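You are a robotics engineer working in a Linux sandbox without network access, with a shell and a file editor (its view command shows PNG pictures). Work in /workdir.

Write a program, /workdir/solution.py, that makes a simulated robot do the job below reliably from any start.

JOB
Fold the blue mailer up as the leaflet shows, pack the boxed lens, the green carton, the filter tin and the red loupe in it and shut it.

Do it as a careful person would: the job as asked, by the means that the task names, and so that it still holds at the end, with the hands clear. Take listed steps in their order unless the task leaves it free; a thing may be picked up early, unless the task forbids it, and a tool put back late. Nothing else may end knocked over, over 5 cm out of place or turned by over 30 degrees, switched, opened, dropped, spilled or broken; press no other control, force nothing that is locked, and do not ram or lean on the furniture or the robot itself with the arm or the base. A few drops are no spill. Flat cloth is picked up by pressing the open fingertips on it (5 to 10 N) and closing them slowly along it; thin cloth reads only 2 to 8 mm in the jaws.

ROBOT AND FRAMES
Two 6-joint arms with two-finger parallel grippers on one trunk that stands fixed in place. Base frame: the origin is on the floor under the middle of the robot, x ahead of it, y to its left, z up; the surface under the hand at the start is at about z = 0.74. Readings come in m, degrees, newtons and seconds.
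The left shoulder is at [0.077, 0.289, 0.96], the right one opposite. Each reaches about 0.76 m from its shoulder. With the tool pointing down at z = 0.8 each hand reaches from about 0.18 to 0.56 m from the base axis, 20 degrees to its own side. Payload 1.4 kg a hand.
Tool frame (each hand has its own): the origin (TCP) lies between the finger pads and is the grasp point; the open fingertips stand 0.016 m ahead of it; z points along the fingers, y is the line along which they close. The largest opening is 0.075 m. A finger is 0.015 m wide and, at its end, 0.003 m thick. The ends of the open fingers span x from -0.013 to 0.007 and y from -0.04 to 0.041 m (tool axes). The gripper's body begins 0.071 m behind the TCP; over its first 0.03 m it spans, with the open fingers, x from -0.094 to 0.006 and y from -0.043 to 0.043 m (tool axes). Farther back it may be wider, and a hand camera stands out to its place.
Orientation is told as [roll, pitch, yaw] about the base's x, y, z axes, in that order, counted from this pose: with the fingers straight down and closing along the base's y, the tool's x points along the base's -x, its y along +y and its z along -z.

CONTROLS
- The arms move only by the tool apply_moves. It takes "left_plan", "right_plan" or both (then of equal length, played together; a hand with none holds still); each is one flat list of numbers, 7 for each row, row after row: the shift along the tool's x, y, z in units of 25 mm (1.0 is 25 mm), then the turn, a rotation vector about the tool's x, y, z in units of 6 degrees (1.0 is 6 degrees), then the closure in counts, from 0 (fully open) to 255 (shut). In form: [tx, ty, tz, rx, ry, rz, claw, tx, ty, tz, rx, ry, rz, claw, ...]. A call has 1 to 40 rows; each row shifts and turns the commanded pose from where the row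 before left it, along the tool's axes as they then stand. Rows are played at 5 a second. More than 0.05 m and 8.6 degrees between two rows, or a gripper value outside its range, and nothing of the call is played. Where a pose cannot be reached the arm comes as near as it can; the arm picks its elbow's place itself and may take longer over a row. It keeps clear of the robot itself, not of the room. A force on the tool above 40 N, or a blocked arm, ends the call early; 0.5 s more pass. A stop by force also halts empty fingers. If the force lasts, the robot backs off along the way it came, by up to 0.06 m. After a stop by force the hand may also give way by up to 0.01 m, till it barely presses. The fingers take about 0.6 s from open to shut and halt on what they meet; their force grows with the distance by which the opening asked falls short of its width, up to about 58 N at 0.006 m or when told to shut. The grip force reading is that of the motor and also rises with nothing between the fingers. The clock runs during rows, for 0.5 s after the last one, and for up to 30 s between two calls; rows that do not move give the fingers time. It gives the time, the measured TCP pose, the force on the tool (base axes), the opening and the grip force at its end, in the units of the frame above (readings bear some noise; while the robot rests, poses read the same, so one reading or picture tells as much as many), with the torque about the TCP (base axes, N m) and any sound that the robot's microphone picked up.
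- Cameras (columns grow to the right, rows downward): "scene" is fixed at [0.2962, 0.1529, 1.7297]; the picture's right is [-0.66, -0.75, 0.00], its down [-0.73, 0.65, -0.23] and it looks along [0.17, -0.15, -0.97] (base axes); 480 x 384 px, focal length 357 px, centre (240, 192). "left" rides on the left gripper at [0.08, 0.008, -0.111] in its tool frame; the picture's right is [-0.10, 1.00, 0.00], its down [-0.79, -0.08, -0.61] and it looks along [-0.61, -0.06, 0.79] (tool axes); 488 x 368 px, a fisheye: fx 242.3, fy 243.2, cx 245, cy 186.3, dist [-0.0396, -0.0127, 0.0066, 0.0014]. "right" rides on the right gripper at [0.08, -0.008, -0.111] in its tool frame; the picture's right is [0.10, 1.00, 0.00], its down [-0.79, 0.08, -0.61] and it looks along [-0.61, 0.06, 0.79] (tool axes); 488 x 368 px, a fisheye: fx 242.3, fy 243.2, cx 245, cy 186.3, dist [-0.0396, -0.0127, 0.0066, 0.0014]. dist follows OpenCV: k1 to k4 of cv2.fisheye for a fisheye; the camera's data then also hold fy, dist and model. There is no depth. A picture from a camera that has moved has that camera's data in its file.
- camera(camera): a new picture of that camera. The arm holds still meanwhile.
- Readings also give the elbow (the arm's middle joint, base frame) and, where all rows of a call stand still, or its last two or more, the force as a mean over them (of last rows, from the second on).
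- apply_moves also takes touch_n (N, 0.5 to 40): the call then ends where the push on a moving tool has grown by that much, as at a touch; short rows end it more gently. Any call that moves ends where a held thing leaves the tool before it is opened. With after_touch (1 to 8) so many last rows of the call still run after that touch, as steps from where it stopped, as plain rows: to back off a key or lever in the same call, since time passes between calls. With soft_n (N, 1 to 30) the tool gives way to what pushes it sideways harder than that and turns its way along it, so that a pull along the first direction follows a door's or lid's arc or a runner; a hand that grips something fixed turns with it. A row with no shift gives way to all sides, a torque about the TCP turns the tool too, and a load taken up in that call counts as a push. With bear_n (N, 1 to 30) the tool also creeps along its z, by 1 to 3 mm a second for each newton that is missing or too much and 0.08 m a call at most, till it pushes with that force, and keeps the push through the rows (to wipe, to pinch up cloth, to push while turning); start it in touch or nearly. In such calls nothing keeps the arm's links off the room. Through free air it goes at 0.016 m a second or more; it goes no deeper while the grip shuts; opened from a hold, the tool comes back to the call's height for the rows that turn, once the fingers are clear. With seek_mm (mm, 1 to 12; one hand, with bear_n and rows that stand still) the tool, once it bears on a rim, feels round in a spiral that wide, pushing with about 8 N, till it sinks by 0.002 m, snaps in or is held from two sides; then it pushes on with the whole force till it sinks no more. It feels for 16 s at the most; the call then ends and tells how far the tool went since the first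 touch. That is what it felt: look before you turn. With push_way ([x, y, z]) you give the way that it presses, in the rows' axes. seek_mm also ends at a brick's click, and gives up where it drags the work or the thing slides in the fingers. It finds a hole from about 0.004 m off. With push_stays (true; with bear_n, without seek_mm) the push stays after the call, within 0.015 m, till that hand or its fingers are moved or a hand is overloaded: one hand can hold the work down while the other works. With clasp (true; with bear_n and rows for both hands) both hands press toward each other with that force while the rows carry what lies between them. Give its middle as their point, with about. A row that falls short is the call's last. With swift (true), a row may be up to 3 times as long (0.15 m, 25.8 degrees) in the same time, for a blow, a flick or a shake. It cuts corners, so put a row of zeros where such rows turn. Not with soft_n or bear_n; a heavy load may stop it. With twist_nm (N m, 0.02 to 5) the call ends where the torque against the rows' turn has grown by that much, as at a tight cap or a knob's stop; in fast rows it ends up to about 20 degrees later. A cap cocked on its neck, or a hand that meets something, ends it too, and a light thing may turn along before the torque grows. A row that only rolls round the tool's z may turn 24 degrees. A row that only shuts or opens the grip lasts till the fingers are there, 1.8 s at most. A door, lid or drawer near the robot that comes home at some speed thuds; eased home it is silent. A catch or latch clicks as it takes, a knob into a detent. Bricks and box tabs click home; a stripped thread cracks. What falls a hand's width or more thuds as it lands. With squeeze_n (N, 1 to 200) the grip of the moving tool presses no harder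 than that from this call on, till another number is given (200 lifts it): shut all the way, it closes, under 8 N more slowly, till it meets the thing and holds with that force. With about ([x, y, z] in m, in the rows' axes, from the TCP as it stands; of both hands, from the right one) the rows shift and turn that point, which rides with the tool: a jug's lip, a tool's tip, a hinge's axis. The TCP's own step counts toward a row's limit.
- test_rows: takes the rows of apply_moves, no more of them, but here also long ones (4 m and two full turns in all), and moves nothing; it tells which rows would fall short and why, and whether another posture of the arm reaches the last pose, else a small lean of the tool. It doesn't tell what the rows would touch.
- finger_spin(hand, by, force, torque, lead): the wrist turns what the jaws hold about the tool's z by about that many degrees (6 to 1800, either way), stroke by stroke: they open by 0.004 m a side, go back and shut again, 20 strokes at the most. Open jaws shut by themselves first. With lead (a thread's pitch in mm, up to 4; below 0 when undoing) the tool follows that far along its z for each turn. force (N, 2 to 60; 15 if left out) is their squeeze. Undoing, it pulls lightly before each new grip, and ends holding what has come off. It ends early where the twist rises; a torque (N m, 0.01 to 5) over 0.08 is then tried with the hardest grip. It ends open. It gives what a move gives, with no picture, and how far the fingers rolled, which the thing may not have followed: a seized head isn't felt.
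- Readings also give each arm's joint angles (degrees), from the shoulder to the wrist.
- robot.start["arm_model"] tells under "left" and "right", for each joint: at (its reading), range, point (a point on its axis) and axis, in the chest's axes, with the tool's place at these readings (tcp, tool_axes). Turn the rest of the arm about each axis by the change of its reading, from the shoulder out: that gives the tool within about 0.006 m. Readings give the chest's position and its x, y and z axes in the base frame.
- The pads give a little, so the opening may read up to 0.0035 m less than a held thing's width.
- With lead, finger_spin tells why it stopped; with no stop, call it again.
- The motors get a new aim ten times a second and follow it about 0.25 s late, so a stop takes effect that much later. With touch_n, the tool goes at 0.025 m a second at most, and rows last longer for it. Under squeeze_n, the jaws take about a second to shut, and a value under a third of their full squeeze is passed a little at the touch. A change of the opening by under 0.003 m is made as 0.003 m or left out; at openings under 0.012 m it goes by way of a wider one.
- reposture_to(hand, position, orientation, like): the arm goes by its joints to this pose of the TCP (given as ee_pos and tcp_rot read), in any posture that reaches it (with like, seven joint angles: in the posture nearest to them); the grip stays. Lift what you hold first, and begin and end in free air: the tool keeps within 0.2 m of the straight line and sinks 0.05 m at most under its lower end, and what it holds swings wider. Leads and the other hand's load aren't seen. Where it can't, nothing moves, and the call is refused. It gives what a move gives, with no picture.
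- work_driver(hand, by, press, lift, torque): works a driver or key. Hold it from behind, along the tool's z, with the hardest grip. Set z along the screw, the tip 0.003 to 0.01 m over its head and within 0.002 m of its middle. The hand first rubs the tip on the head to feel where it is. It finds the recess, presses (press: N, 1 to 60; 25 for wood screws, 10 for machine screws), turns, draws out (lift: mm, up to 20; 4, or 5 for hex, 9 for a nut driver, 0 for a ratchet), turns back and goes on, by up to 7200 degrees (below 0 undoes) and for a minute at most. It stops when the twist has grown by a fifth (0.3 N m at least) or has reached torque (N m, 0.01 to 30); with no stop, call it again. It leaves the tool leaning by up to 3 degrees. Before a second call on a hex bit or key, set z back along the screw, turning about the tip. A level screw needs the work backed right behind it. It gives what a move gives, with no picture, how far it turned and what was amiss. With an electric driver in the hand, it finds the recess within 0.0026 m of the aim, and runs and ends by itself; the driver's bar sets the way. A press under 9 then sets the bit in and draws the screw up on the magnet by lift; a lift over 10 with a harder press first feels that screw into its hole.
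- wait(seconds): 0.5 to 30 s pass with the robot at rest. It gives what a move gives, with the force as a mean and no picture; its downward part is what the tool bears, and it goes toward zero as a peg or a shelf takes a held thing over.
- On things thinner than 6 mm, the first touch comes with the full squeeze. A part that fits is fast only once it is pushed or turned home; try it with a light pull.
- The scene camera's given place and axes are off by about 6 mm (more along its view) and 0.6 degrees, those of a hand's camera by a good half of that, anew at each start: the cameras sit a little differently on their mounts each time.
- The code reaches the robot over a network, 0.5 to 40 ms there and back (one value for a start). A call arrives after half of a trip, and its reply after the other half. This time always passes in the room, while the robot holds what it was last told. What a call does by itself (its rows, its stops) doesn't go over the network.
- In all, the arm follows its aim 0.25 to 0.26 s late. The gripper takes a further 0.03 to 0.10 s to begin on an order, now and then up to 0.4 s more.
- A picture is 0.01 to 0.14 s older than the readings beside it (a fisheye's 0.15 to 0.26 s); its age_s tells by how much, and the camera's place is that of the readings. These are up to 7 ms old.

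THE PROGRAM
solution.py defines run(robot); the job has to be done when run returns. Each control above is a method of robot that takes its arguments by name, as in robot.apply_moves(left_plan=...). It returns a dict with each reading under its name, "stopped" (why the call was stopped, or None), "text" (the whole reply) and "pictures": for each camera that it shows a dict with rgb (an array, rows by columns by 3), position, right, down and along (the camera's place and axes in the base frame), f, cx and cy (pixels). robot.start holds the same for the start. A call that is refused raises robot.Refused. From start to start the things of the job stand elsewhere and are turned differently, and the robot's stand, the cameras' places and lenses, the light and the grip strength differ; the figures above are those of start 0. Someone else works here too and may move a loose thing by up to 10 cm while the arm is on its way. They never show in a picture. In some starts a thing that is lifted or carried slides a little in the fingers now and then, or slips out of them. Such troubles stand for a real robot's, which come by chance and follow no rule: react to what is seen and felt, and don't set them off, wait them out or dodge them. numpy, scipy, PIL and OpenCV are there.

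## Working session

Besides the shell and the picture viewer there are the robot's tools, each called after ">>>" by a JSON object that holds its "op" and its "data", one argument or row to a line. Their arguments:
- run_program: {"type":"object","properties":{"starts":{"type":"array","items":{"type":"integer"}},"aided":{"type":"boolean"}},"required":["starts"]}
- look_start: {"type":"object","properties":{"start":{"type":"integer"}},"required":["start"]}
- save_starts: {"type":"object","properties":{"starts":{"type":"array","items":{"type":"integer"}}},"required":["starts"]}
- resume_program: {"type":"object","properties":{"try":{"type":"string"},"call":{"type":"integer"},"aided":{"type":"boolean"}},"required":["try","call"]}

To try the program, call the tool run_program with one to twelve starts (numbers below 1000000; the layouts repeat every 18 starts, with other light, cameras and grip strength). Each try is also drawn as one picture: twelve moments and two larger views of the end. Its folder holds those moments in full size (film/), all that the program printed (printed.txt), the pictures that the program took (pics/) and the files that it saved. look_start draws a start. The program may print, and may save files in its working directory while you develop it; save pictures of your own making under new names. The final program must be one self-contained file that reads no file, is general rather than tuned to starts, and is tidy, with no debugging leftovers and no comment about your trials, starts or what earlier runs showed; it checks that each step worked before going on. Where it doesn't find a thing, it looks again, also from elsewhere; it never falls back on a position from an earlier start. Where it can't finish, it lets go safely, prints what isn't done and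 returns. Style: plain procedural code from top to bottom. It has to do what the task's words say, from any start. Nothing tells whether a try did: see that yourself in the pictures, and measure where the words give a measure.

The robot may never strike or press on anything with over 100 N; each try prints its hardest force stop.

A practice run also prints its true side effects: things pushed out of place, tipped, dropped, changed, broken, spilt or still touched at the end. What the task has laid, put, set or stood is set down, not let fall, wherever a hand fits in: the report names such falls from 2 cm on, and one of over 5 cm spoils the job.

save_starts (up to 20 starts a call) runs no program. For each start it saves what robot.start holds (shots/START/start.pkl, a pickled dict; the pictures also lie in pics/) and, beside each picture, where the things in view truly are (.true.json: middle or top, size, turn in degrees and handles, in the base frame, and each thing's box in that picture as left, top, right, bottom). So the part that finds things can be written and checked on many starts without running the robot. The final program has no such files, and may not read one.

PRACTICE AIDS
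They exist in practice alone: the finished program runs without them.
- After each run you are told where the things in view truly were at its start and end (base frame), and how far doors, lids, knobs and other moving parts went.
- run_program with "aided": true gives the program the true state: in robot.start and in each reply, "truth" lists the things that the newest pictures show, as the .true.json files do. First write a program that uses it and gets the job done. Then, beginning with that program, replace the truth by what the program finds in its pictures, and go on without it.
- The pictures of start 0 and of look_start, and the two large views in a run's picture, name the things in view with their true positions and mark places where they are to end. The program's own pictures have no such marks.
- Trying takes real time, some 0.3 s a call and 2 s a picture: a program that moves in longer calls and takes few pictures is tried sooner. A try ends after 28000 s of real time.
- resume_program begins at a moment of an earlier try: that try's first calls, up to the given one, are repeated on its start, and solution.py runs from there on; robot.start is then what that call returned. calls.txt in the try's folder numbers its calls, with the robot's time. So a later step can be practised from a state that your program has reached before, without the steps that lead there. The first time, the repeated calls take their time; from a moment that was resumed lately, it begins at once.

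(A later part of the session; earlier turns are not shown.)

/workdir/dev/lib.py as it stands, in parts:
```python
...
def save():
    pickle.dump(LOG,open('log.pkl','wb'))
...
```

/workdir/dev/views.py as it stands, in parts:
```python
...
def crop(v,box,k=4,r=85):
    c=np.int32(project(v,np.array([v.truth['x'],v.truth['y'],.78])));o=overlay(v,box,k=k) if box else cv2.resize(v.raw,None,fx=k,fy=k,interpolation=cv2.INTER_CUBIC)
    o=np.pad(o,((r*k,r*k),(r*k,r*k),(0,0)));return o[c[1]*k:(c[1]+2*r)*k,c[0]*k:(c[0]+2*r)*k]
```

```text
truly, at the start (base frame, m): blue mailer middle [0.416, -0.07, 0.741], turned 75.0 degrees; boxed lens middle [0.382, 0.319, 0.753], turned 64.0 degrees; blue mailer inside top [0.412, -0.069, 0.743], turned 75.0 degrees; green carton middle [0.492, 0.244, 0.751], turned -17.0 degrees; filter tin middle [0.239, -0.294, 0.75], turned -136.0 degrees; red loupe middle [0.409, -0.34, 0.754], turned 98.0 degrees; blue mailer left back ear middle [0.302, -0.159, 0.741], turned to 0.0 degrees (shut 90.0, open 0.0); blue mailer right lid wing middle [0.273, 0.076, 0.741], turned to 0.0 degrees (shut 90.0, open 0.0); blue mailer right back ear middle [0.362, 0.065, 0.741], turned to 0.0 degrees (shut 90.0, open 0.0); blue mailer left lid wing middle [0.22, -0.124, 0.741], turned to 0.0 degrees (shut 90.0, open 0.0); blue mailer back wall middle [0.331, -0.047, 0.741], turned to -0.0 degrees (shut 90.0, open 0.0); blue mailer left outer wall middle [0.385, -0.188, 0.741], turned to -0.0 degrees (shut 90.0, open 0.0); blue mailer left wall top middle [0.376, -0.219, 0.741], turned to 0.0 degrees (shut 90.0, open 0.0); blue mailer lid middle [0.248, -0.024, 0.741], turned to -0.0 degrees (shut 90.0, open 0.0); blue mailer left inner wall middle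 [0.368, -0.25, 0.741], turned to 0.0 degrees (shut 90.0, open 0.0); blue mailer right wall top middle [0.456, 0.08, 0.741], turned to 0.0 degrees (shut 90.0, open 0.0)
truly, at the end (base frame, m): blue mailer middle [0.408, 0.006, 0.741], turned -88.0 degrees; boxed lens middle [0.437, 0.033, 0.756], turned -180.0 degrees; blue mailer inside top [0.412, 0.006, 0.743], turned -88.0 degrees; green carton middle [0.436, -0.019, 0.754], turned 179.0 degrees; filter tin middle [0.386, 0.033, 0.753], turned -33.0 degrees; red loupe middle [0.388, -0.024, 0.757], turned -39.0 degrees; blue mailer left wall top middle [0.406, 0.096, 0.8], turned to 89.6 degrees (shut 90.0, open 0.0); blue mailer left outer wall middle [0.406, 0.099, 0.771], turned to 89.5 degrees (shut 90.0, open 0.0); blue mailer right wall top middle [0.411, -0.085, 0.8], turned to 88.7 degrees (shut 90.0, open 0.0); blue mailer left inner wall middle [0.406, 0.092, 0.771], turned to 89.7 degrees (shut 90.0, open 0.0); blue mailer left lid wing middle [0.406, 0.083, 0.776], turned to 101.7 degrees (shut 90.0, open 0.0); blue mailer right outer wall middle [0.411, -0.088, 0.771], turned to 89.5 degrees (shut 90.0, open 0.0); blue mailer right inner wall middle [0.411, -0.081, 0.771], turned to 90.6 degrees (shut 90.0, open 0.0); blue mailer right lid wing middle [0.411, -0.071, 0.776], turned to 103.1 degrees (shut 90.0, open 0.0); blue mailer front wall middle [0.349, 0.004, 0.77], turned to 89.5 degrees (shut 90.0, open 0.0); blue mailer lid middle [0.409, 0.006, 0.797], turned to 91.3 degrees (shut 90.0, open 0.0)
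truly, parts that move: blue mailer left back ear turns from 90 (shut) to 0 (open) degrees: 0 at the start, -1.8 to 172 on the way, 89.5 at the end; blue mailer right lid wing turns from 90 (shut) to 0 (open) degrees: 0 at the start, 0 to 172 on the way, 103.1 at the end; blue mailer right back ear turns from 90 (shut) to 0 (open) degrees: 0 at the start, -1.8 to 172 on the way, 89.5 at the end; blue mailer left lid wing turns from 90 (shut) to 0 (open) degrees: 0 at the start, 0 to 172 on the way, 101.7 at the end; blue mailer back wall turns from 90 (shut) to 0 (open) degrees: -0 at the start, -0 to 135.3 on the way, 91.2 at the end; blue mailer left outer wall turns from 90 (shut) to 0 (open) degrees: -0 at the start, -0 to 90.6 on the way, 89.5 at the end; blue mailer left wall top turns from 90 (shut) to 0 (open) degrees: 0 at the start, -0.2 to 99.5 on the way, 89.6 at the end; blue mailer lid turns from 90 (shut) to 0 (open) degrees: -0 at the start, -3.5 to 91.5 on the way, 91.3 at the end
Trying to clear the filter tin away: the filter tin is no longer where it was.
Pushing the mailer: the left arm was stopped: stopped in row 30 (left hand): the force on the tool passed its limit at 40 N (the readings are from after the stop); the commanded pose is now the measured one.
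Pushing the mailer: the left arm was stopped: stopped in row 7 (left hand): the force on the tool passed its limit at 40 N (the readings are from after the stop); the commanded pose is now the measured one.
The mailer is folded, packed and shut.

start 121: the program ran to its end; ended at 1938 s after 809 calls; force stops 1, the hardest at 40 N; side effects: none; picture: runs/134_start121/film.png
truly, at the start (base frame, m): blue mailer middle [0.325, 0.035, 0.741], turned -69.0 degrees; boxed lens middle [0.545, 0.278, 0.753], turned 35.0 degrees; blue mailer inside top [0.329, 0.036, 0.743], turned -69.0 degrees; green carton middle [0.374, 0.357, 0.751], turned 43.0 degrees; filter tin middle [0.401, -0.243, 0.75], turned -48.0 degrees; red loupe middle [0.264, -0.294, 0.754], turned 16.0 degrees; blue mailer left back ear middle [0.365, 0.174, 0.741], turned to 0.0 degrees (shut 90.0, open 0.0); blue mailer left outer wall middle [0.281, 0.149, 0.741], turned to -0.0 degrees (shut 90.0, open 0.0); blue mailer left wall top middle [0.27, 0.179, 0.741], turned to 0.0 degrees (shut 90.0, open 0.0); blue mailer left inner wall middle [0.259, 0.209, 0.741], turned to 0.0 degrees (shut 90.0, open 0.0); blue mailer left lid wing middle [0.452, 0.194, 0.741], turned to 0.0 degrees (shut 90.0, open 0.0); blue mailer front wall middle [0.243, 0.003, 0.741], turned to 0.0 degrees (shut 90.0, open 0.0); blue mailer right front ear middle [0.285, -0.105, 0.741], turned to -0.0 degrees (shut 90.0, open 0.0); blue mailer back wall middle [0.408, 0.066, 0.741], turned to -0.0 degrees (shut 90.0, open 0.0); blue mailer right outer wall middle [0.369, -0.08, 0.741], turned to -0.0 degrees (shut 90.0, open 0.0); blue mailer left front ear middle [0.203, 0.112, 0.741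], turned to -0.0 degrees (shut 90.0, open 0.0)
truly, at the end (base frame, m): blue mailer middle [0.384, -0.012, 0.741], turned -94.0 degrees; boxed lens middle [0.414, 0.012, 0.756], turned 174.0 degrees; blue mailer inside top [0.388, -0.012, 0.743], turned -94.0 degrees; green carton middle [0.408, -0.039, 0.754], turned -6.0 degrees; filter tin middle [0.363, 0.018, 0.753], turned 92.0 degrees; red loupe middle [0.361, -0.04, 0.757], turned -127.0 degrees; blue mailer right wall top middle [0.379, -0.102, 0.8], turned to 88.1 degrees (shut 90.0, open 0.0); blue mailer left wall top middle [0.39, 0.078, 0.799], turned to 91.2 degrees (shut 90.0, open 0.0); blue mailer right outer wall middle [0.378, -0.105, 0.771], turned to 89.5 degrees (shut 90.0, open 0.0); blue mailer left outer wall middle [0.39, 0.082, 0.771], turned to 89.5 degrees (shut 90.0, open 0.0); blue mailer right inner wall middle [0.379, -0.098, 0.771], turned to 91.2 degrees (shut 90.0, open 0.0); blue mailer left inner wall middle [0.39, 0.075, 0.771], turned to 88.1 degrees (shut 90.0, open 0.0); blue mailer right lid wing middle [0.379, -0.089, 0.777], turned to 103.1 degrees (shut 90.0, open 0.0); blue mailer left lid wing middle [0.389, 0.065, 0.777], turned to 103.3 degrees (shut 90.0, open 0.0); blue mailer front wall middle [0.325, -0.008, 0.77], turned to 89.2 degrees (shut 90.0, open 0.0); blue mailer lid middle [0.385, -0.012, 0.797], turned to 90.8 degrees (shut 90.0, open 0.0)
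truly, parts that move: blue mailer left back ear turns from 90 (shut) to 0 (open) degrees: 0 at the start, 0 to 172 on the way, 89.5 at the end; blue mailer left outer wall turns from 90 (shut) to 0 (open) degrees: -0 at the start, -0 to 90.7 on the way, 89.5 at the end; blue mailer left wall top turns from 90 (shut) to 0 (open) degrees: 0 at the start, 0 to 99.4 on the way, 91.2 at the end; blue mailer left inner wall turns from 90 (shut) to 0 (open) degrees: 0 at the start, 0 to 107.7 on the way, 88.1 at the end; blue mailer left lid wing turns from 90 (shut) to 0 (open) degrees: 0 at the start, -0.5 to 172 on the way, 103.3 at the end; blue mailer front wall turns from 90 (shut) to 0 (open) degrees: 0 at the start, 0 to 161.9 on the way, 89.2 at the end; blue mailer right front ear turns from 90 (shut) to 0 (open) degrees: -0 at the start, -78.9 to 170 on the way, 89.5 at the end; blue mailer back wall turns from 90 (shut) to 0 (open) degrees: -0 at the start, -0.1 to 132.8 on the way, 91.2 at the end
Trying to crease the front wall: the left arm was stopped: stopped in row 12 (left hand): the force on the tool passed its limit at 40 N (the readings are from after the stop); the commanded pose is now the measured one.
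The mailer is folded, packed and shut.

start 122: the program ran to its end; ended at 1852 s after 793 calls; force stops 0; side effects: none; picture: runs/134_start122/film.png
truly, at the start (base frame, m): blue mailer middle [0.432, -0.122, 0.741], turned 0.0 degrees; boxed lens middle [0.39, 0.236, 0.753], turned -85.0 degrees; blue mailer inside top [0.432, -0.118, 0.743], turned 0.0 degrees; green carton middle [0.289, 0.302, 0.751], turned -104.0 degrees; filter tin middle [0.349, -0.301, 0.75], turned 94.0 degrees; red loupe middle [0.322, -0.437, 0.754], turned 65.0 degrees; blue mailer left front ear middle [0.316, -0.209, 0.741], turned to -0.0 degrees (shut 90.0, open 0.0); blue mailer left lid wing middle [0.328, 0.054, 0.741], turned to 0.0 degrees (shut 90.0, open 0.0); blue mailer left outer wall middle [0.309, -0.122, 0.741], turned to -0.0 degrees (shut 90.0, open 0.0); blue mailer left back ear middle [0.316, -0.035, 0.741], turned to 0.0 degrees (shut 90.0, open 0.0); blue mailer front wall middle [0.432, -0.21, 0.741], turned to 0.0 degrees (shut 90.0, open 0.0); blue mailer left wall top middle [0.277, -0.122, 0.741], turned to -0.0 degrees (shut 90.0, open 0.0); blue mailer left inner wall middle [0.245, -0.122, 0.741], turned to -0.0 degrees (shut 90.0, open 0.0); blue mailer lid middle [0.432, 0.053, 0.741], turned to -0.0 degrees (shut 90.0, open 0.0); blue mailer tuck flap middle [0.431, 0.135, 0.741], turned to -0.0 degrees (shut 90.0, open 0.0); blue mailer back wall middle [0.432, -0.034, 0.741], turned to -0.0 degrees (shut 90.0, open 0.0)
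truly, at the end (base frame, m): blue mailer middle [0.404, -0.013, 0.741], turned -95.0 degrees; boxed lens middle [0.437, 0.011, 0.756], turned 174.0 degrees; blue mailer inside top [0.408, -0.013, 0.743], turned -95.0 degrees; green carton middle [0.426, -0.043, 0.754], turned -7.0 degrees; filter tin middle [0.384, 0.016, 0.753], turned -15.0 degrees; red loupe middle [0.375, -0.04, 0.757], turned 162.0 degrees; blue mailer right wall top middle [0.396, -0.103, 0.8], turned to 89.1 degrees (shut 90.0, open 0.0); blue mailer right outer wall middle [0.396, -0.106, 0.771], turned to 89.5 degrees (shut 90.0, open 0.0); blue mailer left wall top middle [0.413, 0.077, 0.799], turned to 90.5 degrees (shut 90.0, open 0.0); blue mailer right inner wall middle [0.396, -0.099, 0.771], turned to 90.2 degrees (shut 90.0, open 0.0); blue mailer right lid wing middle [0.397, -0.09, 0.776], turned to 103.1 degrees (shut 90.0, open 0.0); blue mailer left outer wall middle [0.413, 0.08, 0.771], turned to 89.5 degrees (shut 90.0, open 0.0); blue mailer left inner wall middle [0.412, 0.073, 0.771], turned to 88.8 degrees (shut 90.0, open 0.0); blue mailer left lid wing middle [0.412, 0.065, 0.776], turned to 99.8 degrees (shut 90.0, open 0.0); blue mailer lid middle [0.405, -0.013, 0.797], turned to 91.2 degrees (shut 90.0, open 0.0); blue mailer front wall middle [0.345, -0.008, 0.77], turned to 89.4 degrees (shut 90.0, open 0.0)
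truly, parts that move: blue mailer left front ear turns from 90 (shut) to 0 (open) degrees: -0 at the start, -76.9 to 170 on the way, 89.5 at the end; blue mailer left lid wing turns from 90 (shut) to 0 (open) degrees: 0 at the start, -0.6 to 172 on the way, 99.8 at the end; blue mailer left outer wall turns from 90 (shut) to 0 (open) degrees: -0 at the start, -0 to 91 on the way, 89.5 at the end; blue mailer left back ear turns from 90 (shut) to 0 (open) degrees: 0 at the start, -1.9 to 172 on the way, 89.5 at the end; blue mailer front wall turns from 90 (shut) to 0 (open) degrees: 0 at the start, -0.1 to 161.4 on the way, 89.4 at the end; blue mailer left wall top turns from 90 (shut) to 0 (open) degrees: -0 at the start, -0.3 to 99 on the way, 90.5 at the end; blue mailer left inner wall turns from 90 (shut) to 0 (open) degrees: -0 at the start, -0.2 to 105.7 on the way, 88.8 at the end; blue mailer lid turns from 90 (shut) to 0 (open) degrees: -0 at the start, -3 to 91.4 on the way, 91.2 at the end
Trying to pack the boxed lens: the left arm was stopped: stopped in row 40 (left hand): the held thing left the tool; the commanded pose is now the measured one.
The mailer is folded, packed and shut.

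start 123: the program ran to its end; ended at 2187 s after 890 calls; force stops 0; side effects: none; picture: runs/134_start123/film.png
truly, at the start (base frame, m): blue mailer middle [0.409, -0.049, 0.741], turned -109.0 degrees; boxed lens middle [0.576, 0.228, 0.753], turned -111.0 degrees; blue mailer inside top [0.413, -0.05, 0.743], turned -109.0 degrees; green carton middle [0.465, 0.236, 0.751], turned 135.0 degrees; filter tin middle [0.616, -0.313, 0.75], turned -62.0 degrees; red loupe middle [0.442, -0.297, 0.754], turned 111.0 degrees; blue mailer right inner wall middle [0.348, -0.225, 0.741], turned to 0.0 degrees (shut 90.0, open 0.0); blue mailer right wall top middle [0.358, -0.195, 0.741], turned to 0.0 degrees (shut 90.0, open 0.0); blue mailer right outer wall middle [0.369, -0.164, 0.741], turned to -0.0 degrees (shut 90.0, open 0.0); blue mailer right front ear middle [0.289, -0.13, 0.741], turned to -0.0 degrees (shut 90.0, open 0.0); blue mailer right back ear middle [0.453, -0.187, 0.741], turned to 0.0 degrees (shut 90.0, open 0.0); blue mailer left inner wall middle [0.471, 0.128, 0.741], turned to 0.0 degrees (shut 90.0, open 0.0)
truly, at the end (base frame, m): blue mailer middle [0.411, -0.002, 0.741], turned -96.0 degrees; boxed lens middle [0.443, 0.02, 0.756], turned -8.0 degrees; blue mailer inside top [0.415, -0.003, 0.743], turned -96.0 degrees; green carton middle [0.435, -0.031, 0.754], turned -7.0 degrees; filter tin middle [0.389, 0.027, 0.753], turned 35.0 degrees; red loupe middle [0.38, -0.03, 0.757], turned -174.0 degrees; blue mailer right wall top middle [0.402, -0.092, 0.8], turned to 90.2 degrees (shut 90.0, open 0.0); blue mailer left wall top middle [0.42, 0.087, 0.8], turned to 82.2 degrees (shut 90.0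, open 0.0); blue mailer right outer wall middle [0.402, -0.095, 0.771], turned to 89.5 degrees (shut 90.0, open 0.0); blue mailer left outer wall middle [0.42, 0.091, 0.771], turned to 89.6 degrees (shut 90.0, open 0.0); blue mailer right inner wall middle [0.403, -0.088, 0.771], turned to 89.1 degrees (shut 90.0, open 0.0); blue mailer left inner wall middle [0.419, 0.084, 0.772], turned to 97.0 degrees (shut 90.0, open 0.0); blue mailer right lid wing middle [0.403, -0.079, 0.776], turned to 103.1 degrees (shut 90.0, open 0.0); blue mailer left lid wing middle [0.418, 0.075, 0.776], turned to 102.9 degrees (shut 90.0, open 0.0); blue mailer front wall middle [0.352, 0.003, 0.77], turned to 89.4 degrees (shut 90.0, open 0.0); blue mailer tuck flap middle [0.358, 0.003, 0.769], turned to 95.6 degrees (shut 90.0, open 0.0)
truly, parts that move: blue mailer right inner wall turns from 90 (shut) to 0 (open) degrees: 0 at the start, -0.1 to 102.2 on the way, 89.1 at the end; blue mailer right wall top turns from 90 (shut) to 0 (open) degrees: 0 at the start, -0.2 to 98.9 on the way, 90.2 at the end; blue mailer right outer wall turns from 90 (shut) to 0 (open) degrees: -0 at the start, -0 to 90.7 on the way, 89.5 at the end; blue mailer right front ear turns from 90 (shut) to 0 (open) degrees: -0 at the start, -78.1 to 170.9 on the way, 89.5 at the end; blue mailer right back ear turns from 90 (shut) to 0 (open) degrees: 0 at the start, 0 to 172 on the way, 89.5 at the end; blue mailer left inner wall turns from 90 (shut) to 0 (open) degrees: 0 at the start, 0 to 110.1 on the way, 97 at the end; blue mailer left front ear turns from 90 (shut) to 0 (open) degrees: -0 at the start, -78.1 to 169.6 on the way, 89.5 at the end; blue mailer left wall top turns from 90 (shut) to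 0 (open) degrees: 0 at the start, 0 to 99.2 on the way, 82.2 at the end
The mailer is folded, packed and shut.
```

```bash
cd /workdir && ls runs/134_start115 runs/134_start115/film | head -40 && cmp solution.py dev/solution_134.py && echo same
```

```text
runs/134_start115:
calls.txt
film
film.png
pics
printed.txt
solution.py

runs/134_start115/film:
00_0s.png
01_64s.png
02_122s.png
03_240s.png
04_277s.png
05_477s.png
06_591s.png
07_829s.png
08_1025s.png
09_1405s.png
10_1641s.png
11_1928s.png
same
```

View /workdir/runs/134_start115/film.png

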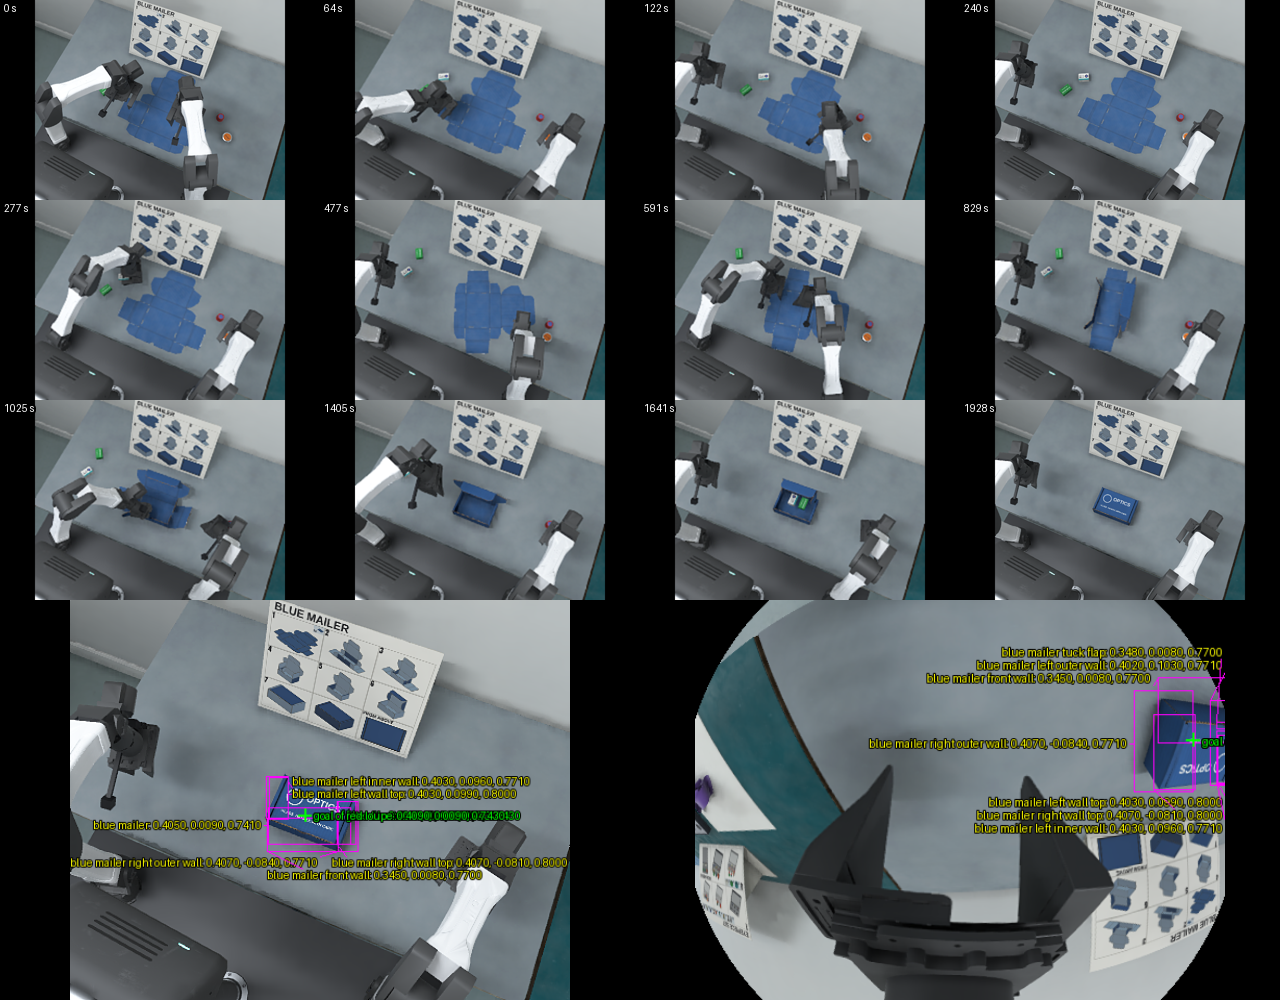

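```bash
cd /workdir && python3 - <<'E'
import glob
from PIL import Image, ImageDraw
W=Image.new('RGB',(4*360,3*300))
for i,s in enumerate(range(112,124)):
    f=sorted(glob.glob(f'runs/134_start{s}/film/11_*.png'))[0]
    im=Image.open(f).convert('RGB'); w,h=im.size
    cx,cy=int(w*0.49),int(h*0.53); r=int(w*0.17)
    c=im.crop((cx-r,cy-int(r*300/360),cx+r,cy+int(r*300/360))).resize((360,300),Image.LANCZOS)
    ImageDraw.Draw(c).text((4,4),str(s),fill=(255,255,0))
    W.paste(c,((i%4)*360,(i//4)*300))
W.save('/tmp/ends134.png'); print(im.size)
E
for s in $(seq 112 123); do echo "$s: $(tr '\n' '|' < runs/134_start$s/printed.txt | cut -c1-400)"; done
```

```text
(640, 400)
112: The mailer is folded, packed and shut.|
113: Trying to clear the boxed lens away: the left arm was stopped: stopped in row 13 (left hand): the held thing left the tool; the commanded pose is now the measured one.|Trying to pack the boxed lens: the left arm was stopped: stopped in row 25 (left hand): the held thing left the tool; the commanded pose is now the measured one.|The mailer is folded, packed and shut.|
114: The mailer is folded, packed and shut.|
115: Trying to clear the red loupe away: the red loupe is no longer where it was.|The mailer is folded, packed and shut.|
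116: Trying to pack the boxed lens: the left arm was stopped: stopped in row 10 (left hand): the held thing left the tool; the commanded pose is now the measured one.|Trying to pack the red loupe: the right arm was stopped: stopped in row 7 (right hand): the held thing left the tool; the commanded pose is now the measured one.|Trying to pack the red loupe: the red loupe is no longer where it was.|The m
117: The mailer is folded, packed and shut.|
118: The mailer is folded, packed and shut.|
119: The mailer is folded, packed and shut.|
120: Trying to clear the filter tin away: the filter tin is no longer where it was.|Pushing the mailer: the left arm was stopped: stopped in row 30 (left hand): the force on the tool passed its limit at 40 N (the readings are from after the stop); the commanded pose is now the measured one.|Pushing the mailer: the left arm was stopped: stopped in row 7 (left hand): the force on the tool passed its limi
121: Trying to crease the front wall: the left arm was stopped: stopped in row 12 (left hand): the force on the tool passed its limit at 40 N (the readings are from after the stop); the commanded pose is now the measured one.|The mailer is folded, packed and shut.|
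122: Trying to pack the boxed lens: the left arm was stopped: stopped in row 40 (left hand): the held thing left the tool; the commanded pose is now the measured one.|The mailer is folded, packed and shut.|
123: The mailer is folded, packed and shut.|
```

View /tmp/ends134.png

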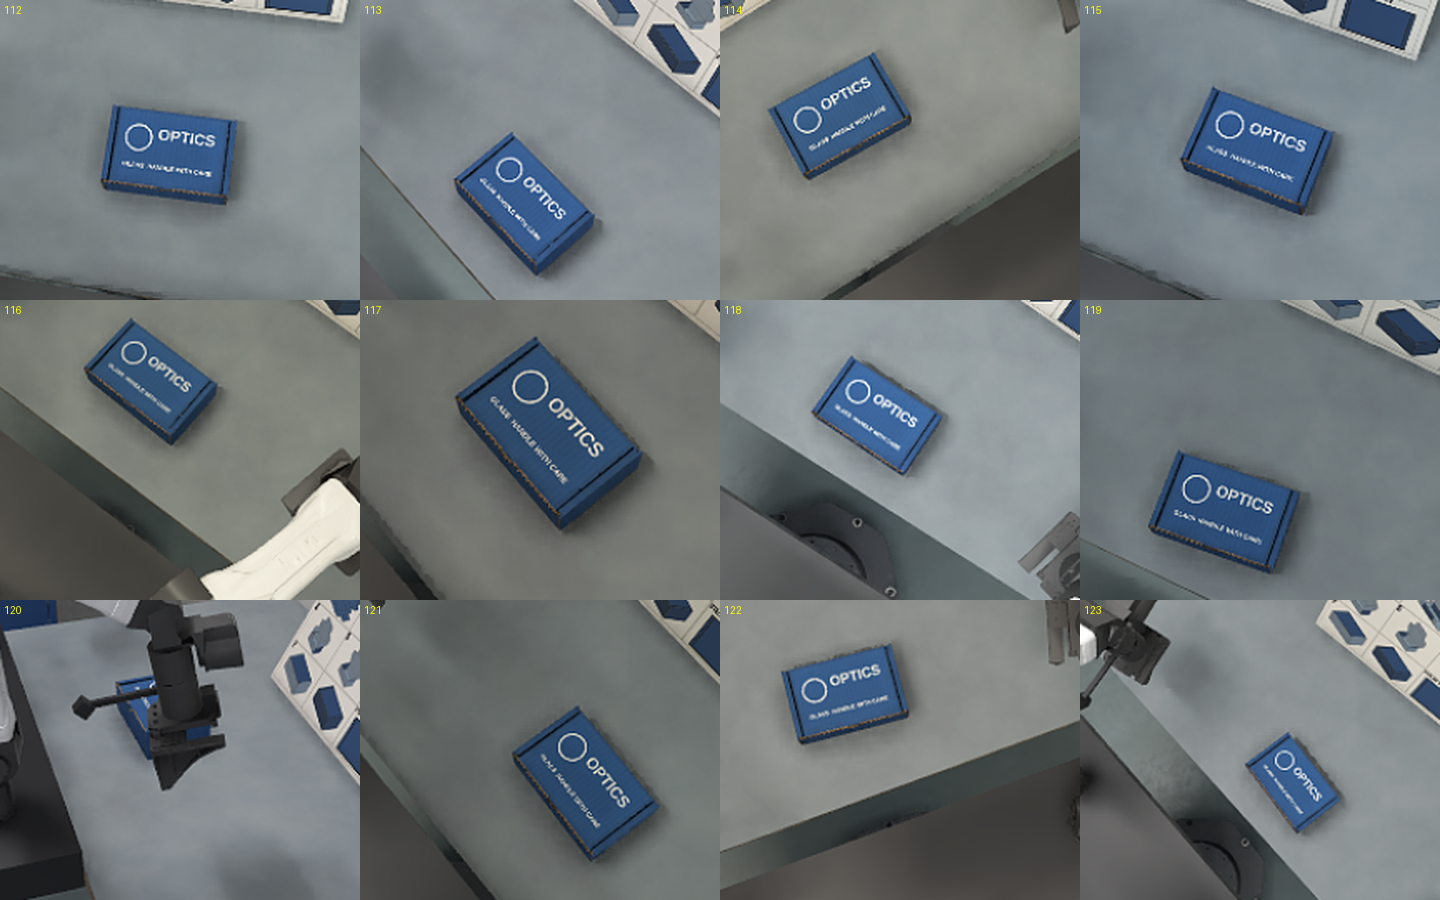

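>>> {"op": "run_program", "data": {
  "starts": [124,125,126,127,128,129,140,142,143,146,144,145]
}}

```text
start 124: the program ran to its end; ended at 2112 s after 895 calls; force stops 0; side effects: none; picture: runs/135_start124/film.png
truly, at the start (base frame, m): blue mailer middle [0.458, -0.103, 0.741], turned -117.0 degrees; boxed lens middle [0.385, 0.156, 0.753], turned -27.0 degrees; blue mailer inside top [0.462, -0.105, 0.743], turned -117.0 degrees; green carton middle [0.488, 0.23, 0.751], turned -111.0 degrees; filter tin middle [0.571, -0.542, 0.75], turned -114.0 degrees; red loupe middle [0.411, -0.41, 0.754], turned 66.0 degrees; blue mailer right inner wall middle [0.373, -0.269, 0.741], turned to 0.0 degrees (shut 90.0, open 0.0); blue mailer right wall top middle [0.387, -0.241, 0.741], turned to 0.0 degrees (shut 90.0, open 0.0); blue mailer right outer wall middle [0.402, -0.212, 0.741], turned to -0.0 degrees (shut 90.0, open 0.0); blue mailer right front ear middle [0.328, -0.166, 0.741], turned to -0.0 degrees (shut 90.0, open 0.0); blue mailer right back ear middle [0.482, -0.246, 0.741], turned to 0.0 degrees (shut 90.0, open 0.0); blue mailer front wall middle [0.38, -0.063, 0.741], turned to 0.0 degrees (shut 90.0, open 0.0); blue mailer left front ear middle [0.434, 0.04, 0.741], turned to -0.0 degrees (shut 90.0, open 0.0); blue mailer back wall middle [0.537, -0.143, 0.741], turned to -0.0 degrees (shut 90.0, open 0.0); blue mailer right lid wing middle [0.567, -0.275, 0.741], turned to 0.0 degrees (shut 90.0, open 0.0); blue mailer left outer wall middle [0.514, 0.006, 0.741], turned to -0.0 degrees (shut 90.0, open 0.0)
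truly, at the end (base frame, m): blue mailer middle [0.415, 0.009, 0.741], turned -89.0 degrees; boxed lens middle [0.44, 0.035, 0.756], turned 179.0 degrees; blue mailer inside top [0.419, 0.009, 0.743], turned -89.0 degrees; green carton middle [0.444, -0.018, 0.754], turned -180.0 degrees; filter tin middle [0.392, 0.036, 0.753], turned -126.0 degrees; red loupe middle [0.39, -0.023, 0.757], turned 168.0 degrees; blue mailer left wall top middle [0.413, 0.099, 0.8], turned to 88.0 degrees (shut 90.0, open 0.0); blue mailer left outer wall middle [0.413, 0.102, 0.771], turned to 89.5 degrees (shut 90.0, open 0.0); blue mailer right wall top middle [0.417, -0.081, 0.8], turned to 87.3 degrees (shut 90.0, open 0.0); blue mailer left inner wall middle [0.413, 0.095, 0.771], turned to 91.3 degrees (shut 90.0, open 0.0); blue mailer left lid wing middle [0.413, 0.086, 0.776], turned to 103.3 degrees (shut 90.0, open 0.0); blue mailer right outer wall middle [0.417, -0.085, 0.771], turned to 89.5 degrees (shut 90.0, open 0.0); blue mailer right inner wall middle [0.417, -0.078, 0.771], turned to 92.0 degrees (shut 90.0, open 0.0); blue mailer right lid wing middle [0.417, -0.068, 0.776], turned to 103.1 degrees (shut 90.0, open 0.0); blue mailer front wall middle [0.356, 0.007, 0.77], turned to 89.4 degrees (shut 90.0, open 0.0); blue mailer tuck flap middle [0.362, 0.007, 0.769], turned to 95.9 degrees (shut 90.0, open 0.0)
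truly, parts that move: blue mailer right inner wall turns from 90 (shut) to 0 (open) degrees: 0 at the start, -0.1 to 109 on the way, 92 at the end; blue mailer right wall top turns from 90 (shut) to 0 (open) degrees: 0 at the start, -0.3 to 98.6 on the way, 87.3 at the end; blue mailer right outer wall turns from 90 (shut) to 0 (open) degrees: -0 at the start, -0.6 to 90.7 on the way, 89.5 at the end; blue mailer right front ear turns from 90 (shut) to 0 (open) degrees: -0 at the start, -77.8 to 169 on the way, 89.5 at the end; blue mailer right back ear turns from 90 (shut) to 0 (open) degrees: 0 at the start, -0.1 to 172 on the way, 89.5 at the end; blue mailer front wall turns from 90 (shut) to 0 (open) degrees: 0 at the start, 0 to 161.4 on the way, 89.4 at the end; blue mailer left front ear turns from 90 (shut) to 0 (open) degrees: -0 at the start, -77.8 to 170.4 on the way, 89.5 at the end; blue mailer back wall turns from 90 (shut) to 0 (open) degrees: -0 at the start, -0.2 to 132.8 on the way, 91.2 at the end
Trying to clear the green carton away: the fingers have not caught the green carton squarely.
Trying to lock the right side: the inner wall does not go down.
Trying to pack the boxed lens: the left arm was stopped: stopped in row 8 (left hand): the held thing left the tool; the commanded pose is now the measured one.
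Trying to pack the filter tin: the right arm was stopped: stopped in row 28 (right hand): the held thing left the tool; the commanded pose is now the measured one.
The mailer is folded, packed and shut.

start 125: the program ran to its end; ended at 2163 s after 855 calls; force stops 1, the hardest at 40 N; side effects: none; picture: runs/135_start125/film.png
truly, at the start (base frame, m): blue mailer middle [0.51, -0.112, 0.741], turned 158.0 degrees; boxed lens middle [0.552, 0.288, 0.753], turned -171.0 degrees; blue mailer inside top [0.509, -0.116, 0.743], turned 158.0 degrees; green carton middle [0.597, 0.107, 0.751], turned -99.0 degrees; filter tin middle [0.416, -0.485, 0.75], turned -173.0 degrees; red loupe middle [0.64, -0.488, 0.754], turned -113.0 degrees; blue mailer right lid wing middle [0.348, -0.235, 0.741], turned to 0.0 degrees (shut 90.0, open 0.0); blue mailer right back ear middle [0.37, -0.148, 0.741], turned to 0.0 degrees (shut 90.0, open 0.0); blue mailer lid middle [0.444, -0.273, 0.741], turned to -0.0 degrees (shut 90.0, open 0.0); blue mailer tuck flap middle [0.412, -0.35, 0.741], turned to -0.0 degrees (shut 90.0, open 0.0); blue mailer back wall middle [0.477, -0.194, 0.741], turned to -0.0 degrees (shut 90.0, open 0.0); blue mailer right outer wall middle [0.397, -0.065, 0.741], turned to -0.0 degrees (shut 90.0, open 0.0); blue mailer right wall top middle [0.367, -0.053, 0.741], turned to -0.0 degrees (shut 90.0, open 0.0); blue mailer right inner wall middle [0.338, -0.041, 0.741], turned to -0.0 degrees (shut 90.0, open 0.0); blue mailer left lid wing middle [0.539, -0.314, 0.741], turned to 0.0 degrees (shut 90.0, open 0.0); blue mailer left back ear middle [0.585, -0.237, 0.741], turned to 0.0 degrees (shut 90.0, open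 0.0)
truly, at the end (base frame, m): blue mailer middle [0.417, -0.004, 0.741], turned -91.0 degrees; boxed lens middle [0.446, 0.024, 0.756], turned -2.0 degrees; blue mailer inside top [0.421, -0.004, 0.743], turned -91.0 degrees; green carton middle [0.44, -0.03, 0.754], turned -3.0 degrees; filter tin middle [0.396, 0.022, 0.753], turned -73.0 degrees; red loupe middle [0.391, -0.035, 0.757], turned -56.0 degrees; blue mailer left wall top middle [0.418, 0.086, 0.799], turned to 91.6 degrees (shut 90.0, open 0.0); blue mailer left outer wall middle [0.418, 0.089, 0.771], turned to 89.5 degrees (shut 90.0, open 0.0); blue mailer left inner wall middle [0.418, 0.082, 0.771], turned to 87.7 degrees (shut 90.0, open 0.0); blue mailer left lid wing middle [0.418, 0.073, 0.776], turned to 103.3 degrees (shut 90.0, open 0.0); blue mailer front wall middle [0.358, -0.004, 0.77], turned to 89.5 degrees (shut 90.0, open 0.0); blue mailer tuck flap middle [0.364, -0.004, 0.769], turned to 96.3 degrees (shut 90.0, open 0.0); blue mailer lid middle [0.417, -0.004, 0.797], turned to 91.3 degrees (shut 90.0, open 0.0); blue mailer back wall middle [0.475, -0.005, 0.771], turned to 91.2 degrees (shut 90.0, open 0.0)
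truly, parts that move: blue mailer right lid wing turns from 90 (shut) to 0 (open) degrees: 0 at the start, -0.8 to 172 on the way, 103.1 at the end; blue mailer right back ear turns from 90 (shut) to 0 (open) degrees: 0 at the start, 0 to 168.5 on the way, 89.5 at the end; blue mailer lid turns from 90 (shut) to 0 (open) degrees: -0 at the start, -0.6 to 91.5 on the way, 91.3 at the end; blue mailer tuck flap turns from 90 (shut) to 0 (open) degrees: -0 at the start, -0.1 to 172 on the way, 96.3 at the end; blue mailer back wall turns from 90 (shut) to 0 (open) degrees: -0 at the start, -0.1 to 132.4 on the way, 91.2 at the end; blue mailer right outer wall turns from 90 (shut) to 0 (open) degrees: -0 at the start, -0.1 to 90.8 on the way, 89.5 at the end; blue mailer right wall top turns from 90 (shut) to 0 (open) degrees: -0 at the start, -0.3 to 98 on the way, 86.3 at the end; blue mailer right inner wall turns from 90 (shut) to 0 (open) degrees: -0 at the start, -0.2 to 109.5 on the way, 93 at the end
Trying to clear the green carton away: the fingers have not caught the green carton squarely.
Trying to pack the red loupe: the right arm was stopped: stopped in row 6 (right hand): the held thing left the tool; the commanded pose is now the measured one.
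The mailer is folded, packed and shut.

start 126: the program ran to its end; ended at 2364 s after 834 calls; force stops 0; side effects: none; picture: runs/135_start126/film.png
truly, at the start (base frame, m): blue mailer middle [0.554, -0.024, 0.741], turned 78.0 degrees; boxed lens middle [0.384, 0.222, 0.753], turned -65.0 degrees; blue mailer inside top [0.55, -0.023, 0.743], turned 78.0 degrees; green carton middle [0.519, 0.338, 0.751], turned 26.0 degrees; filter tin middle [0.403, -0.342, 0.75], turned 164.0 degrees; red loupe middle [0.544, -0.312, 0.754], turned -17.0 degrees; blue mailer left lid wing middle [0.361, -0.09, 0.741], turned to 0.0 degrees (shut 90.0, open 0.0); blue mailer left back ear middle [0.446, -0.12, 0.741], turned to 0.0 degrees (shut 90.0, open 0.0); blue mailer tuck flap middle [0.302, 0.028, 0.741], turned to -0.0 degrees (shut 90.0, open 0.0); blue mailer lid middle [0.383, 0.011, 0.741], turned to -0.0 degrees (shut 90.0, open 0.0); blue mailer left inner wall middle [0.516, -0.206, 0.741], turned to 0.0 degrees (shut 90.0, open 0.0); blue mailer left wall top middle [0.523, -0.175, 0.741], turned to 0.0 degrees (shut 90.0, open 0.0); blue mailer right lid wing middle [0.402, 0.113, 0.741], turned to 0.0 degrees (shut 90.0, open 0.0); blue mailer left outer wall middle [0.529, -0.144, 0.741], turned to -0.0 degrees (shut 90.0, open 0.0); blue mailer back wall middle [0.467, -0.006, 0.741], turned to -0.0 degrees (shut 90.0, open 0.0); blue mailer right back ear middle [0.492, 0.107, 0.741], turned to 0.0 degrees (shut 90.0, open 0.0)
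truly, at the end (base frame, m): blue mailer middle [0.39, 0.002, 0.741], turned -93.0 degrees; blue mailer right wall top middle [0.385, -0.088, 0.8], turned to 84.3 degrees (shut 90.0, open 0.0); blue mailer right outer wall middle [0.385, -0.091, 0.771], turned to 89.5 degrees (shut 90.0, open 0.0); blue mailer right inner wall middle [0.385, -0.084, 0.772], turned to 94.9 degrees (shut 90.0, open 0.0); blue mailer lid middle [0.391, 0.002, 0.797], turned to 91.3 degrees (shut 90.0, open 0.0); blue mailer front wall middle [0.331, 0.006, 0.77], turned to 89.5 degrees (shut 90.0, open 0.0); blue mailer tuck flap middle [0.338, 0.005, 0.769], turned to 96.2 degrees (shut 90.0, open 0.0); blue mailer back wall middle [0.449, -0.001, 0.771], turned to 91.2 degrees (shut 90.0, open 0.0); blue mailer left wall top middle [0.396, 0.092, 0.8], turned to 89.7 degrees (shut 90.0, open 0.0); blue mailer left outer wall middle [0.396, 0.096, 0.771], turned to 89.5 degrees (shut 90.0, open 0.0); blue mailer left inner wall middle [0.395, 0.088, 0.771], turned to 89.6 degrees (shut 90.0, open 0.0)
truly, parts that move: blue mailer left lid wing turns from 90 (shut) to 0 (open) degrees: 0 at the start, -0.8 to 172 on the way, 103.2 at the end; blue mailer left back ear turns from 90 (shut) to 0 (open) degrees: 0 at the start, -1.4 to 172 on the way, 89.5 at the end; blue mailer tuck flap turns from 90 (shut) to 0 (open) degrees: -0 at the start, -0 to 172 on the way, 96.2 at the end; blue mailer lid turns from 90 (shut) to 0 (open) degrees: -0 at the start, -2.3 to 91.5 on the way, 91.3 at the end; blue mailer left inner wall turns from 90 (shut) to 0 (open) degrees: 0 at the start, -0.2 to 106 on the way, 89.6 at the end; blue mailer left wall top turns from 90 (shut) to 0 (open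) degrees: 0 at the start, -0.2 to 99.4 on the way, 89.7 at the end; blue mailer right lid wing turns from 90 (shut) to 0 (open) degrees: 0 at the start, -0.6 to 172 on the way, 103.1 at the end; blue mailer left outer wall turns from 90 (shut) to 0 (open) degrees: -0 at the start, -0 to 90.9 on the way, 89.5 at the end
Trying to clear the filter tin away: the filter tin is no longer where it was.
Trying to shut the lid: the lid has sprung up.
The mailer is folded, packed and shut.

start 127: the program ran to its end; ended at 1963 s after 825 calls; force stops 0; side effects: none; picture: runs/135_start127/film.png
truly, at the start (base frame, m): blue mailer middle [0.426, 0.044, 0.741], turned 145.0 degrees; boxed lens middle [0.304, 0.465, 0.753], turned 174.0 degrees; blue mailer inside top [0.424, 0.041, 0.743], turned 145.0 degrees; green carton middle [0.387, 0.293, 0.751], turned -65.0 degrees; filter tin middle [0.238, -0.251, 0.75], turned 77.0 degrees; red loupe middle [0.368, -0.317, 0.754], turned 46.0 degrees; blue mailer lid middle [0.325, -0.098, 0.741], turned to -0.0 degrees (shut 90.0, open 0.0); blue mailer tuck flap middle [0.277, -0.165, 0.741], turned to -0.0 degrees (shut 90.0, open 0.0); blue mailer back wall middle [0.375, -0.028, 0.741], turned to -0.0 degrees (shut 90.0, open 0.0); blue mailer right lid wing middle [0.24, -0.039, 0.741], turned to 0.0 degrees (shut 90.0, open 0.0); blue mailer left lid wing middle [0.408, -0.159, 0.741], turned to 0.0 degrees (shut 90.0, open 0.0); blue mailer right front ear middle [0.382, 0.182, 0.741], turned to -0.0 degrees (shut 90.0, open 0.0); blue mailer right wall top middle [0.3, 0.134, 0.741], turned to 0.0 degrees (shut 90.0, open 0.0); blue mailer right inner wall middle [0.274, 0.152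, 0.741], turned to 0.0 degrees (shut 90.0, open 0.0); blue mailer right back ear middle [0.281, 0.041, 0.741], turned to 0.0 degrees (shut 90.0, open 0.0); blue mailer right outer wall middle [0.326, 0.115, 0.741], turned to -0.0 degrees (shut 90.0, open 0.0)
truly, at the end (base frame, m): blue mailer middle [0.402, -0.006, 0.741], turned -92.0 degrees; boxed lens middle [0.433, 0.018, 0.756], turned 177.0 degrees; blue mailer inside top [0.406, -0.006, 0.743], turned -92.0 degrees; green carton middle [0.426, -0.033, 0.754], turned -3.0 degrees; filter tin middle [0.378, 0.022, 0.753], turned 54.0 degrees; red loupe middle [0.375, -0.034, 0.757], turned 175.0 degrees; blue mailer left wall top middle [0.404, 0.084, 0.8], turned to 84.2 degrees (shut 90.0, open 0.0); blue mailer right wall top middle [0.399, -0.096, 0.8], turned to 89.3 degrees (shut 90.0, open 0.0); blue mailer left outer wall middle [0.405, 0.087, 0.771], turned to 89.5 degrees (shut 90.0, open 0.0); blue mailer right outer wall middle [0.399, -0.1, 0.771], turned to 89.5 degrees (shut 90.0, open 0.0); blue mailer left inner wall middle [0.404, 0.08, 0.772], turned to 95.1 degrees (shut 90.0, open 0.0); blue mailer right inner wall middle [0.399, -0.092, 0.771], turned to 90.0 degrees (shut 90.0, open 0.0); blue mailer left lid wing middle [0.404, 0.071, 0.776], turned to 103.2 degrees (shut 90.0, open 0.0); blue mailer right lid wing middle [0.399, -0.083, 0.776], turned to 103.1 degrees (shut 90.0, open 0.0); blue mailer front wall middle [0.342, -0.004, 0.77], turned to 89.4 degrees (shut 90.0, open 0.0); blue mailer lid middle [0.402, -0.006, 0.797], turned to 91.2 degrees (shut 90.0, open 0.0)
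truly, parts that move: blue mailer lid turns from 90 (shut) to 0 (open) degrees: -0 at the start, -1.5 to 91.3 on the way, 91.2 at the end; blue mailer tuck flap turns from 90 (shut) to 0 (open) degrees: -0 at the start, -0 to 172 on the way, 96 at the end; blue mailer back wall turns from 90 (shut) to 0 (open) degrees: -0 at the start, -0.1 to 132.7 on the way, 91.3 at the end; blue mailer right lid wing turns from 90 (shut) to 0 (open) degrees: 0 at the start, -1.8 to 172 on the way, 103.1 at the end; blue mailer left lid wing turns from 90 (shut) to 0 (open) degrees: 0 at the start, -1.1 to 172 on the way, 103.2 at the end; blue mailer right front ear turns from 90 (shut) to 0 (open) degrees: -0 at the start, -73 to 170 on the way, 89.5 at the end; blue mailer right wall top turns from 90 (shut) to 0 (open) degrees: 0 at the start, 0 to 99 on the way, 89.3 at the end; blue mailer right inner wall turns from 90 (shut) to 0 (open) degrees: 0 at the start, 0 to 104.2 on the way, 90 at the end
Trying to fold the tuck flap: the right arm fell short of a pose.
The mailer is folded, packed and shut.

start 128: the program ran to its end; ended at 1283 s after 602 calls; force stops 0; side effects: none; picture: runs/135_start128/film.png
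truly, at the start (base frame, m): blue mailer middle [0.338, -0.044, 0.741], turned -125.0 degrees; boxed lens middle [0.407, 0.303, 0.753], turned 112.0 degrees; blue mailer inside top [0.341, -0.046, 0.743], turned -125.0 degrees; green carton middle [0.207, 0.219, 0.751], turned -23.0 degrees; filter tin middle [0.294, -0.278, 0.75], turned -35.0 degrees; red loupe middle [0.27, -0.458, 0.754], turned -85.0 degrees; blue mailer right back ear middle [0.341, -0.189, 0.741], turned to 0.0 degrees (shut 90.0, open 0.0); blue mailer right lid wing middle [0.421, -0.23, 0.741], turned to 0.0 degrees (shut 90.0, open 0.0); blue mailer right outer wall middle [0.267, -0.144, 0.741], turned to -0.0 degrees (shut 90.0, open 0.0); blue mailer right wall top middle [0.248, -0.17, 0.741], turned to 0.0 degrees (shut 90.0, open 0.0); blue mailer right inner wall middle [0.23, -0.196, 0.741], turned to 0.0 degrees (shut 90.0, open 0.0); blue mailer back wall middle [0.41, -0.095, 0.741], turned to -0.0 degrees (shut 90.0, open 0.0); blue mailer lid middle [0.48, -0.145, 0.741], turned to -0.0 degrees (shut 90.0, open 0.0); blue mailer front wall middle [0.266, 0.007, 0.741], turned to 0.0 degrees (shut 90.0, open 0.0); blue mailer left front ear middle [0.335, 0.101, 0.741], turned to -0.0 degrees (shut 90.0, open 0.0); blue mailer right front ear middle [0.2, -0.088, 0.741], turned to -0.0 degrees (shut 90.0, open 0.0)
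truly, at the end (base frame, m): blue mailer middle [0.38, -0.009, 0.741], turned -81.0 degrees; boxed lens middle [0.385, 0.4, 0.753], turned 149.0 degrees; blue mailer inside top [0.384, -0.009, 0.743], turned -81.0 degrees; green carton middle [0.512, 0.401, 0.751], turned 89.0 degrees; filter tin middle [0.439, -0.406, 0.75], turned 84.0 degrees; red loupe middle [0.27, -0.458, 0.754], turned -85.0 degrees; blue mailer left inner wall middle [0.35, 0.175, 0.742], turned to 0.0 degrees (shut 90.0, open 0.0); blue mailer left wall top middle [0.355, 0.143, 0.742], turned to -0.0 degrees (shut 90.0, open 0.0); blue mailer left lid wing middle [0.46, 0.108, 0.852], turned to -0.7 degrees (shut 90.0, open 0.0); blue mailer left outer wall middle [0.36, 0.111, 0.742], turned to 0.0 degrees (shut 90.0, open 0.0); blue mailer left front ear middle [0.287, 0.088, 0.768], turned to -36.8 degrees (shut 90.0, open 0.0); blue mailer left back ear middle [0.429, 0.116, 0.768], turned to 0.2 degrees (shut 90.0, open 0.0); blue mailer right inner wall middle [0.4, -0.137, 0.813], turned to 23.9 degrees (shut 90.0, open 0.0); blue mailer right wall top middle [0.402, -0.146, 0.782], turned to 45.0 degrees (shut 90.0, open 0.0); blue mailer right outer wall middle [0.398, -0.124, 0.76], turned to 40.0 degrees (shut 90.0, open 0.0); blue mailer right front ear middle [0.36, -0.104, 0.771], turned to 89.3 degrees (shut 90.0, open 0.0)
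truly, parts that move: blue mailer right back ear turns from 90 (shut) to 0 (open) degrees: 0 at the start, 0 to 163.4 on the way, 82.8 at the end; blue mailer right lid wing turns from 90 (shut) to 0 (open) degrees: 0 at the start, 0 to 0.1 on the way, 0.1 at the end; blue mailer right outer wall turns from 90 (shut) to 0 (open) degrees: -0 at the start, -0 to 90.5 on the way, 40 at the end; blue mailer right wall top turns from 90 (shut) to 0 (open) degrees: 0 at the start, 0 to 98.3 on the way, 45 at the end; blue mailer right inner wall turns from 90 (shut) to 0 (open) degrees: 0 at the start, 0 to 62 on the way, 23.9 at the end; blue mailer back wall turns from 90 (shut) to 0 (open) degrees: -0 at the start, -0.1 to 131.6 on the way, 69.7 at the end; blue mailer lid turns from 90 (shut) to 0 (open) degrees: -0 at the start, -0 to 11.8 on the way, 2.4 at the end; blue mailer front wall turns from 90 (shut) to 0 (open) degrees: 0 at the start, -0.1 to 161.6 on the way, 86.1 at the end
Pushing the mailer: a pose is out of the left arm's reach.
Trying to lock the right side: the inner wall does not go down.
Trying to lock the right side: the inner wall does not go down.
Trying to lock the right side: the inner wall does not go down.
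Not done: lock the right side, fold the left back ear, fold the left front ear, crease the left side, lock the left side, fold the lid's wings, straighten the mailer, pack the boxed lens, pack the green carton, pack the filter tin, pack the red loupe, shut the lid.

start 129: the program ran to its end; ended at 393 s after 225 calls; force stops 0; side effects: none; picture: runs/135_start129/film.png
truly, at the start (base frame, m): blue mailer middle [0.401, 0.036, 0.741], turned -69.0 degrees; boxed lens middle [0.477, 0.282, 0.753], turned -70.0 degrees; blue mailer inside top [0.405, 0.037, 0.743], turned -69.0 degrees; green carton middle [0.352, 0.294, 0.751], turned 22.0 degrees; filter tin middle [0.354, -0.229, 0.75], turned 145.0 degrees; red loupe middle [0.66, -0.083, 0.754], turned -6.0 degrees; blue mailer front wall middle [0.319, 0.005, 0.741], turned to 0.0 degrees (shut 90.0, open 0.0); blue mailer right front ear middle [0.361, -0.104, 0.741], turned to -0.0 degrees (shut 90.0, open 0.0); blue mailer left front ear middle [0.279, 0.113, 0.741], turned to -0.0 degrees (shut 90.0, open 0.0); blue mailer right outer wall middle [0.444, -0.079, 0.741], turned to -0.0 degrees (shut 90.0, open 0.0); blue mailer right wall top middle [0.456, -0.109, 0.741], turned to 0.0 degrees (shut 90.0, open 0.0); blue mailer right inner wall middle [0.467, -0.139, 0.741], turned to 0.0 degrees (shut 90.0, open 0.0); blue mailer left outer wall middle [0.357, 0.15, 0.741], turned to -0.0 degrees (shut 90.0, open 0.0); blue mailer back wall middle [0.483, 0.067, 0.741], turned to -0.0 degrees (shut 90.0, open 0.0); blue mailer left wall top middle [0.346, 0.18, 0.741], turned to 0.0 degrees (shut 90.0, open 0.0); blue mailer right back ear middle [0.523, -0.042, 0.741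], turned to 0.0 degrees (shut 90.0, open 0.0)
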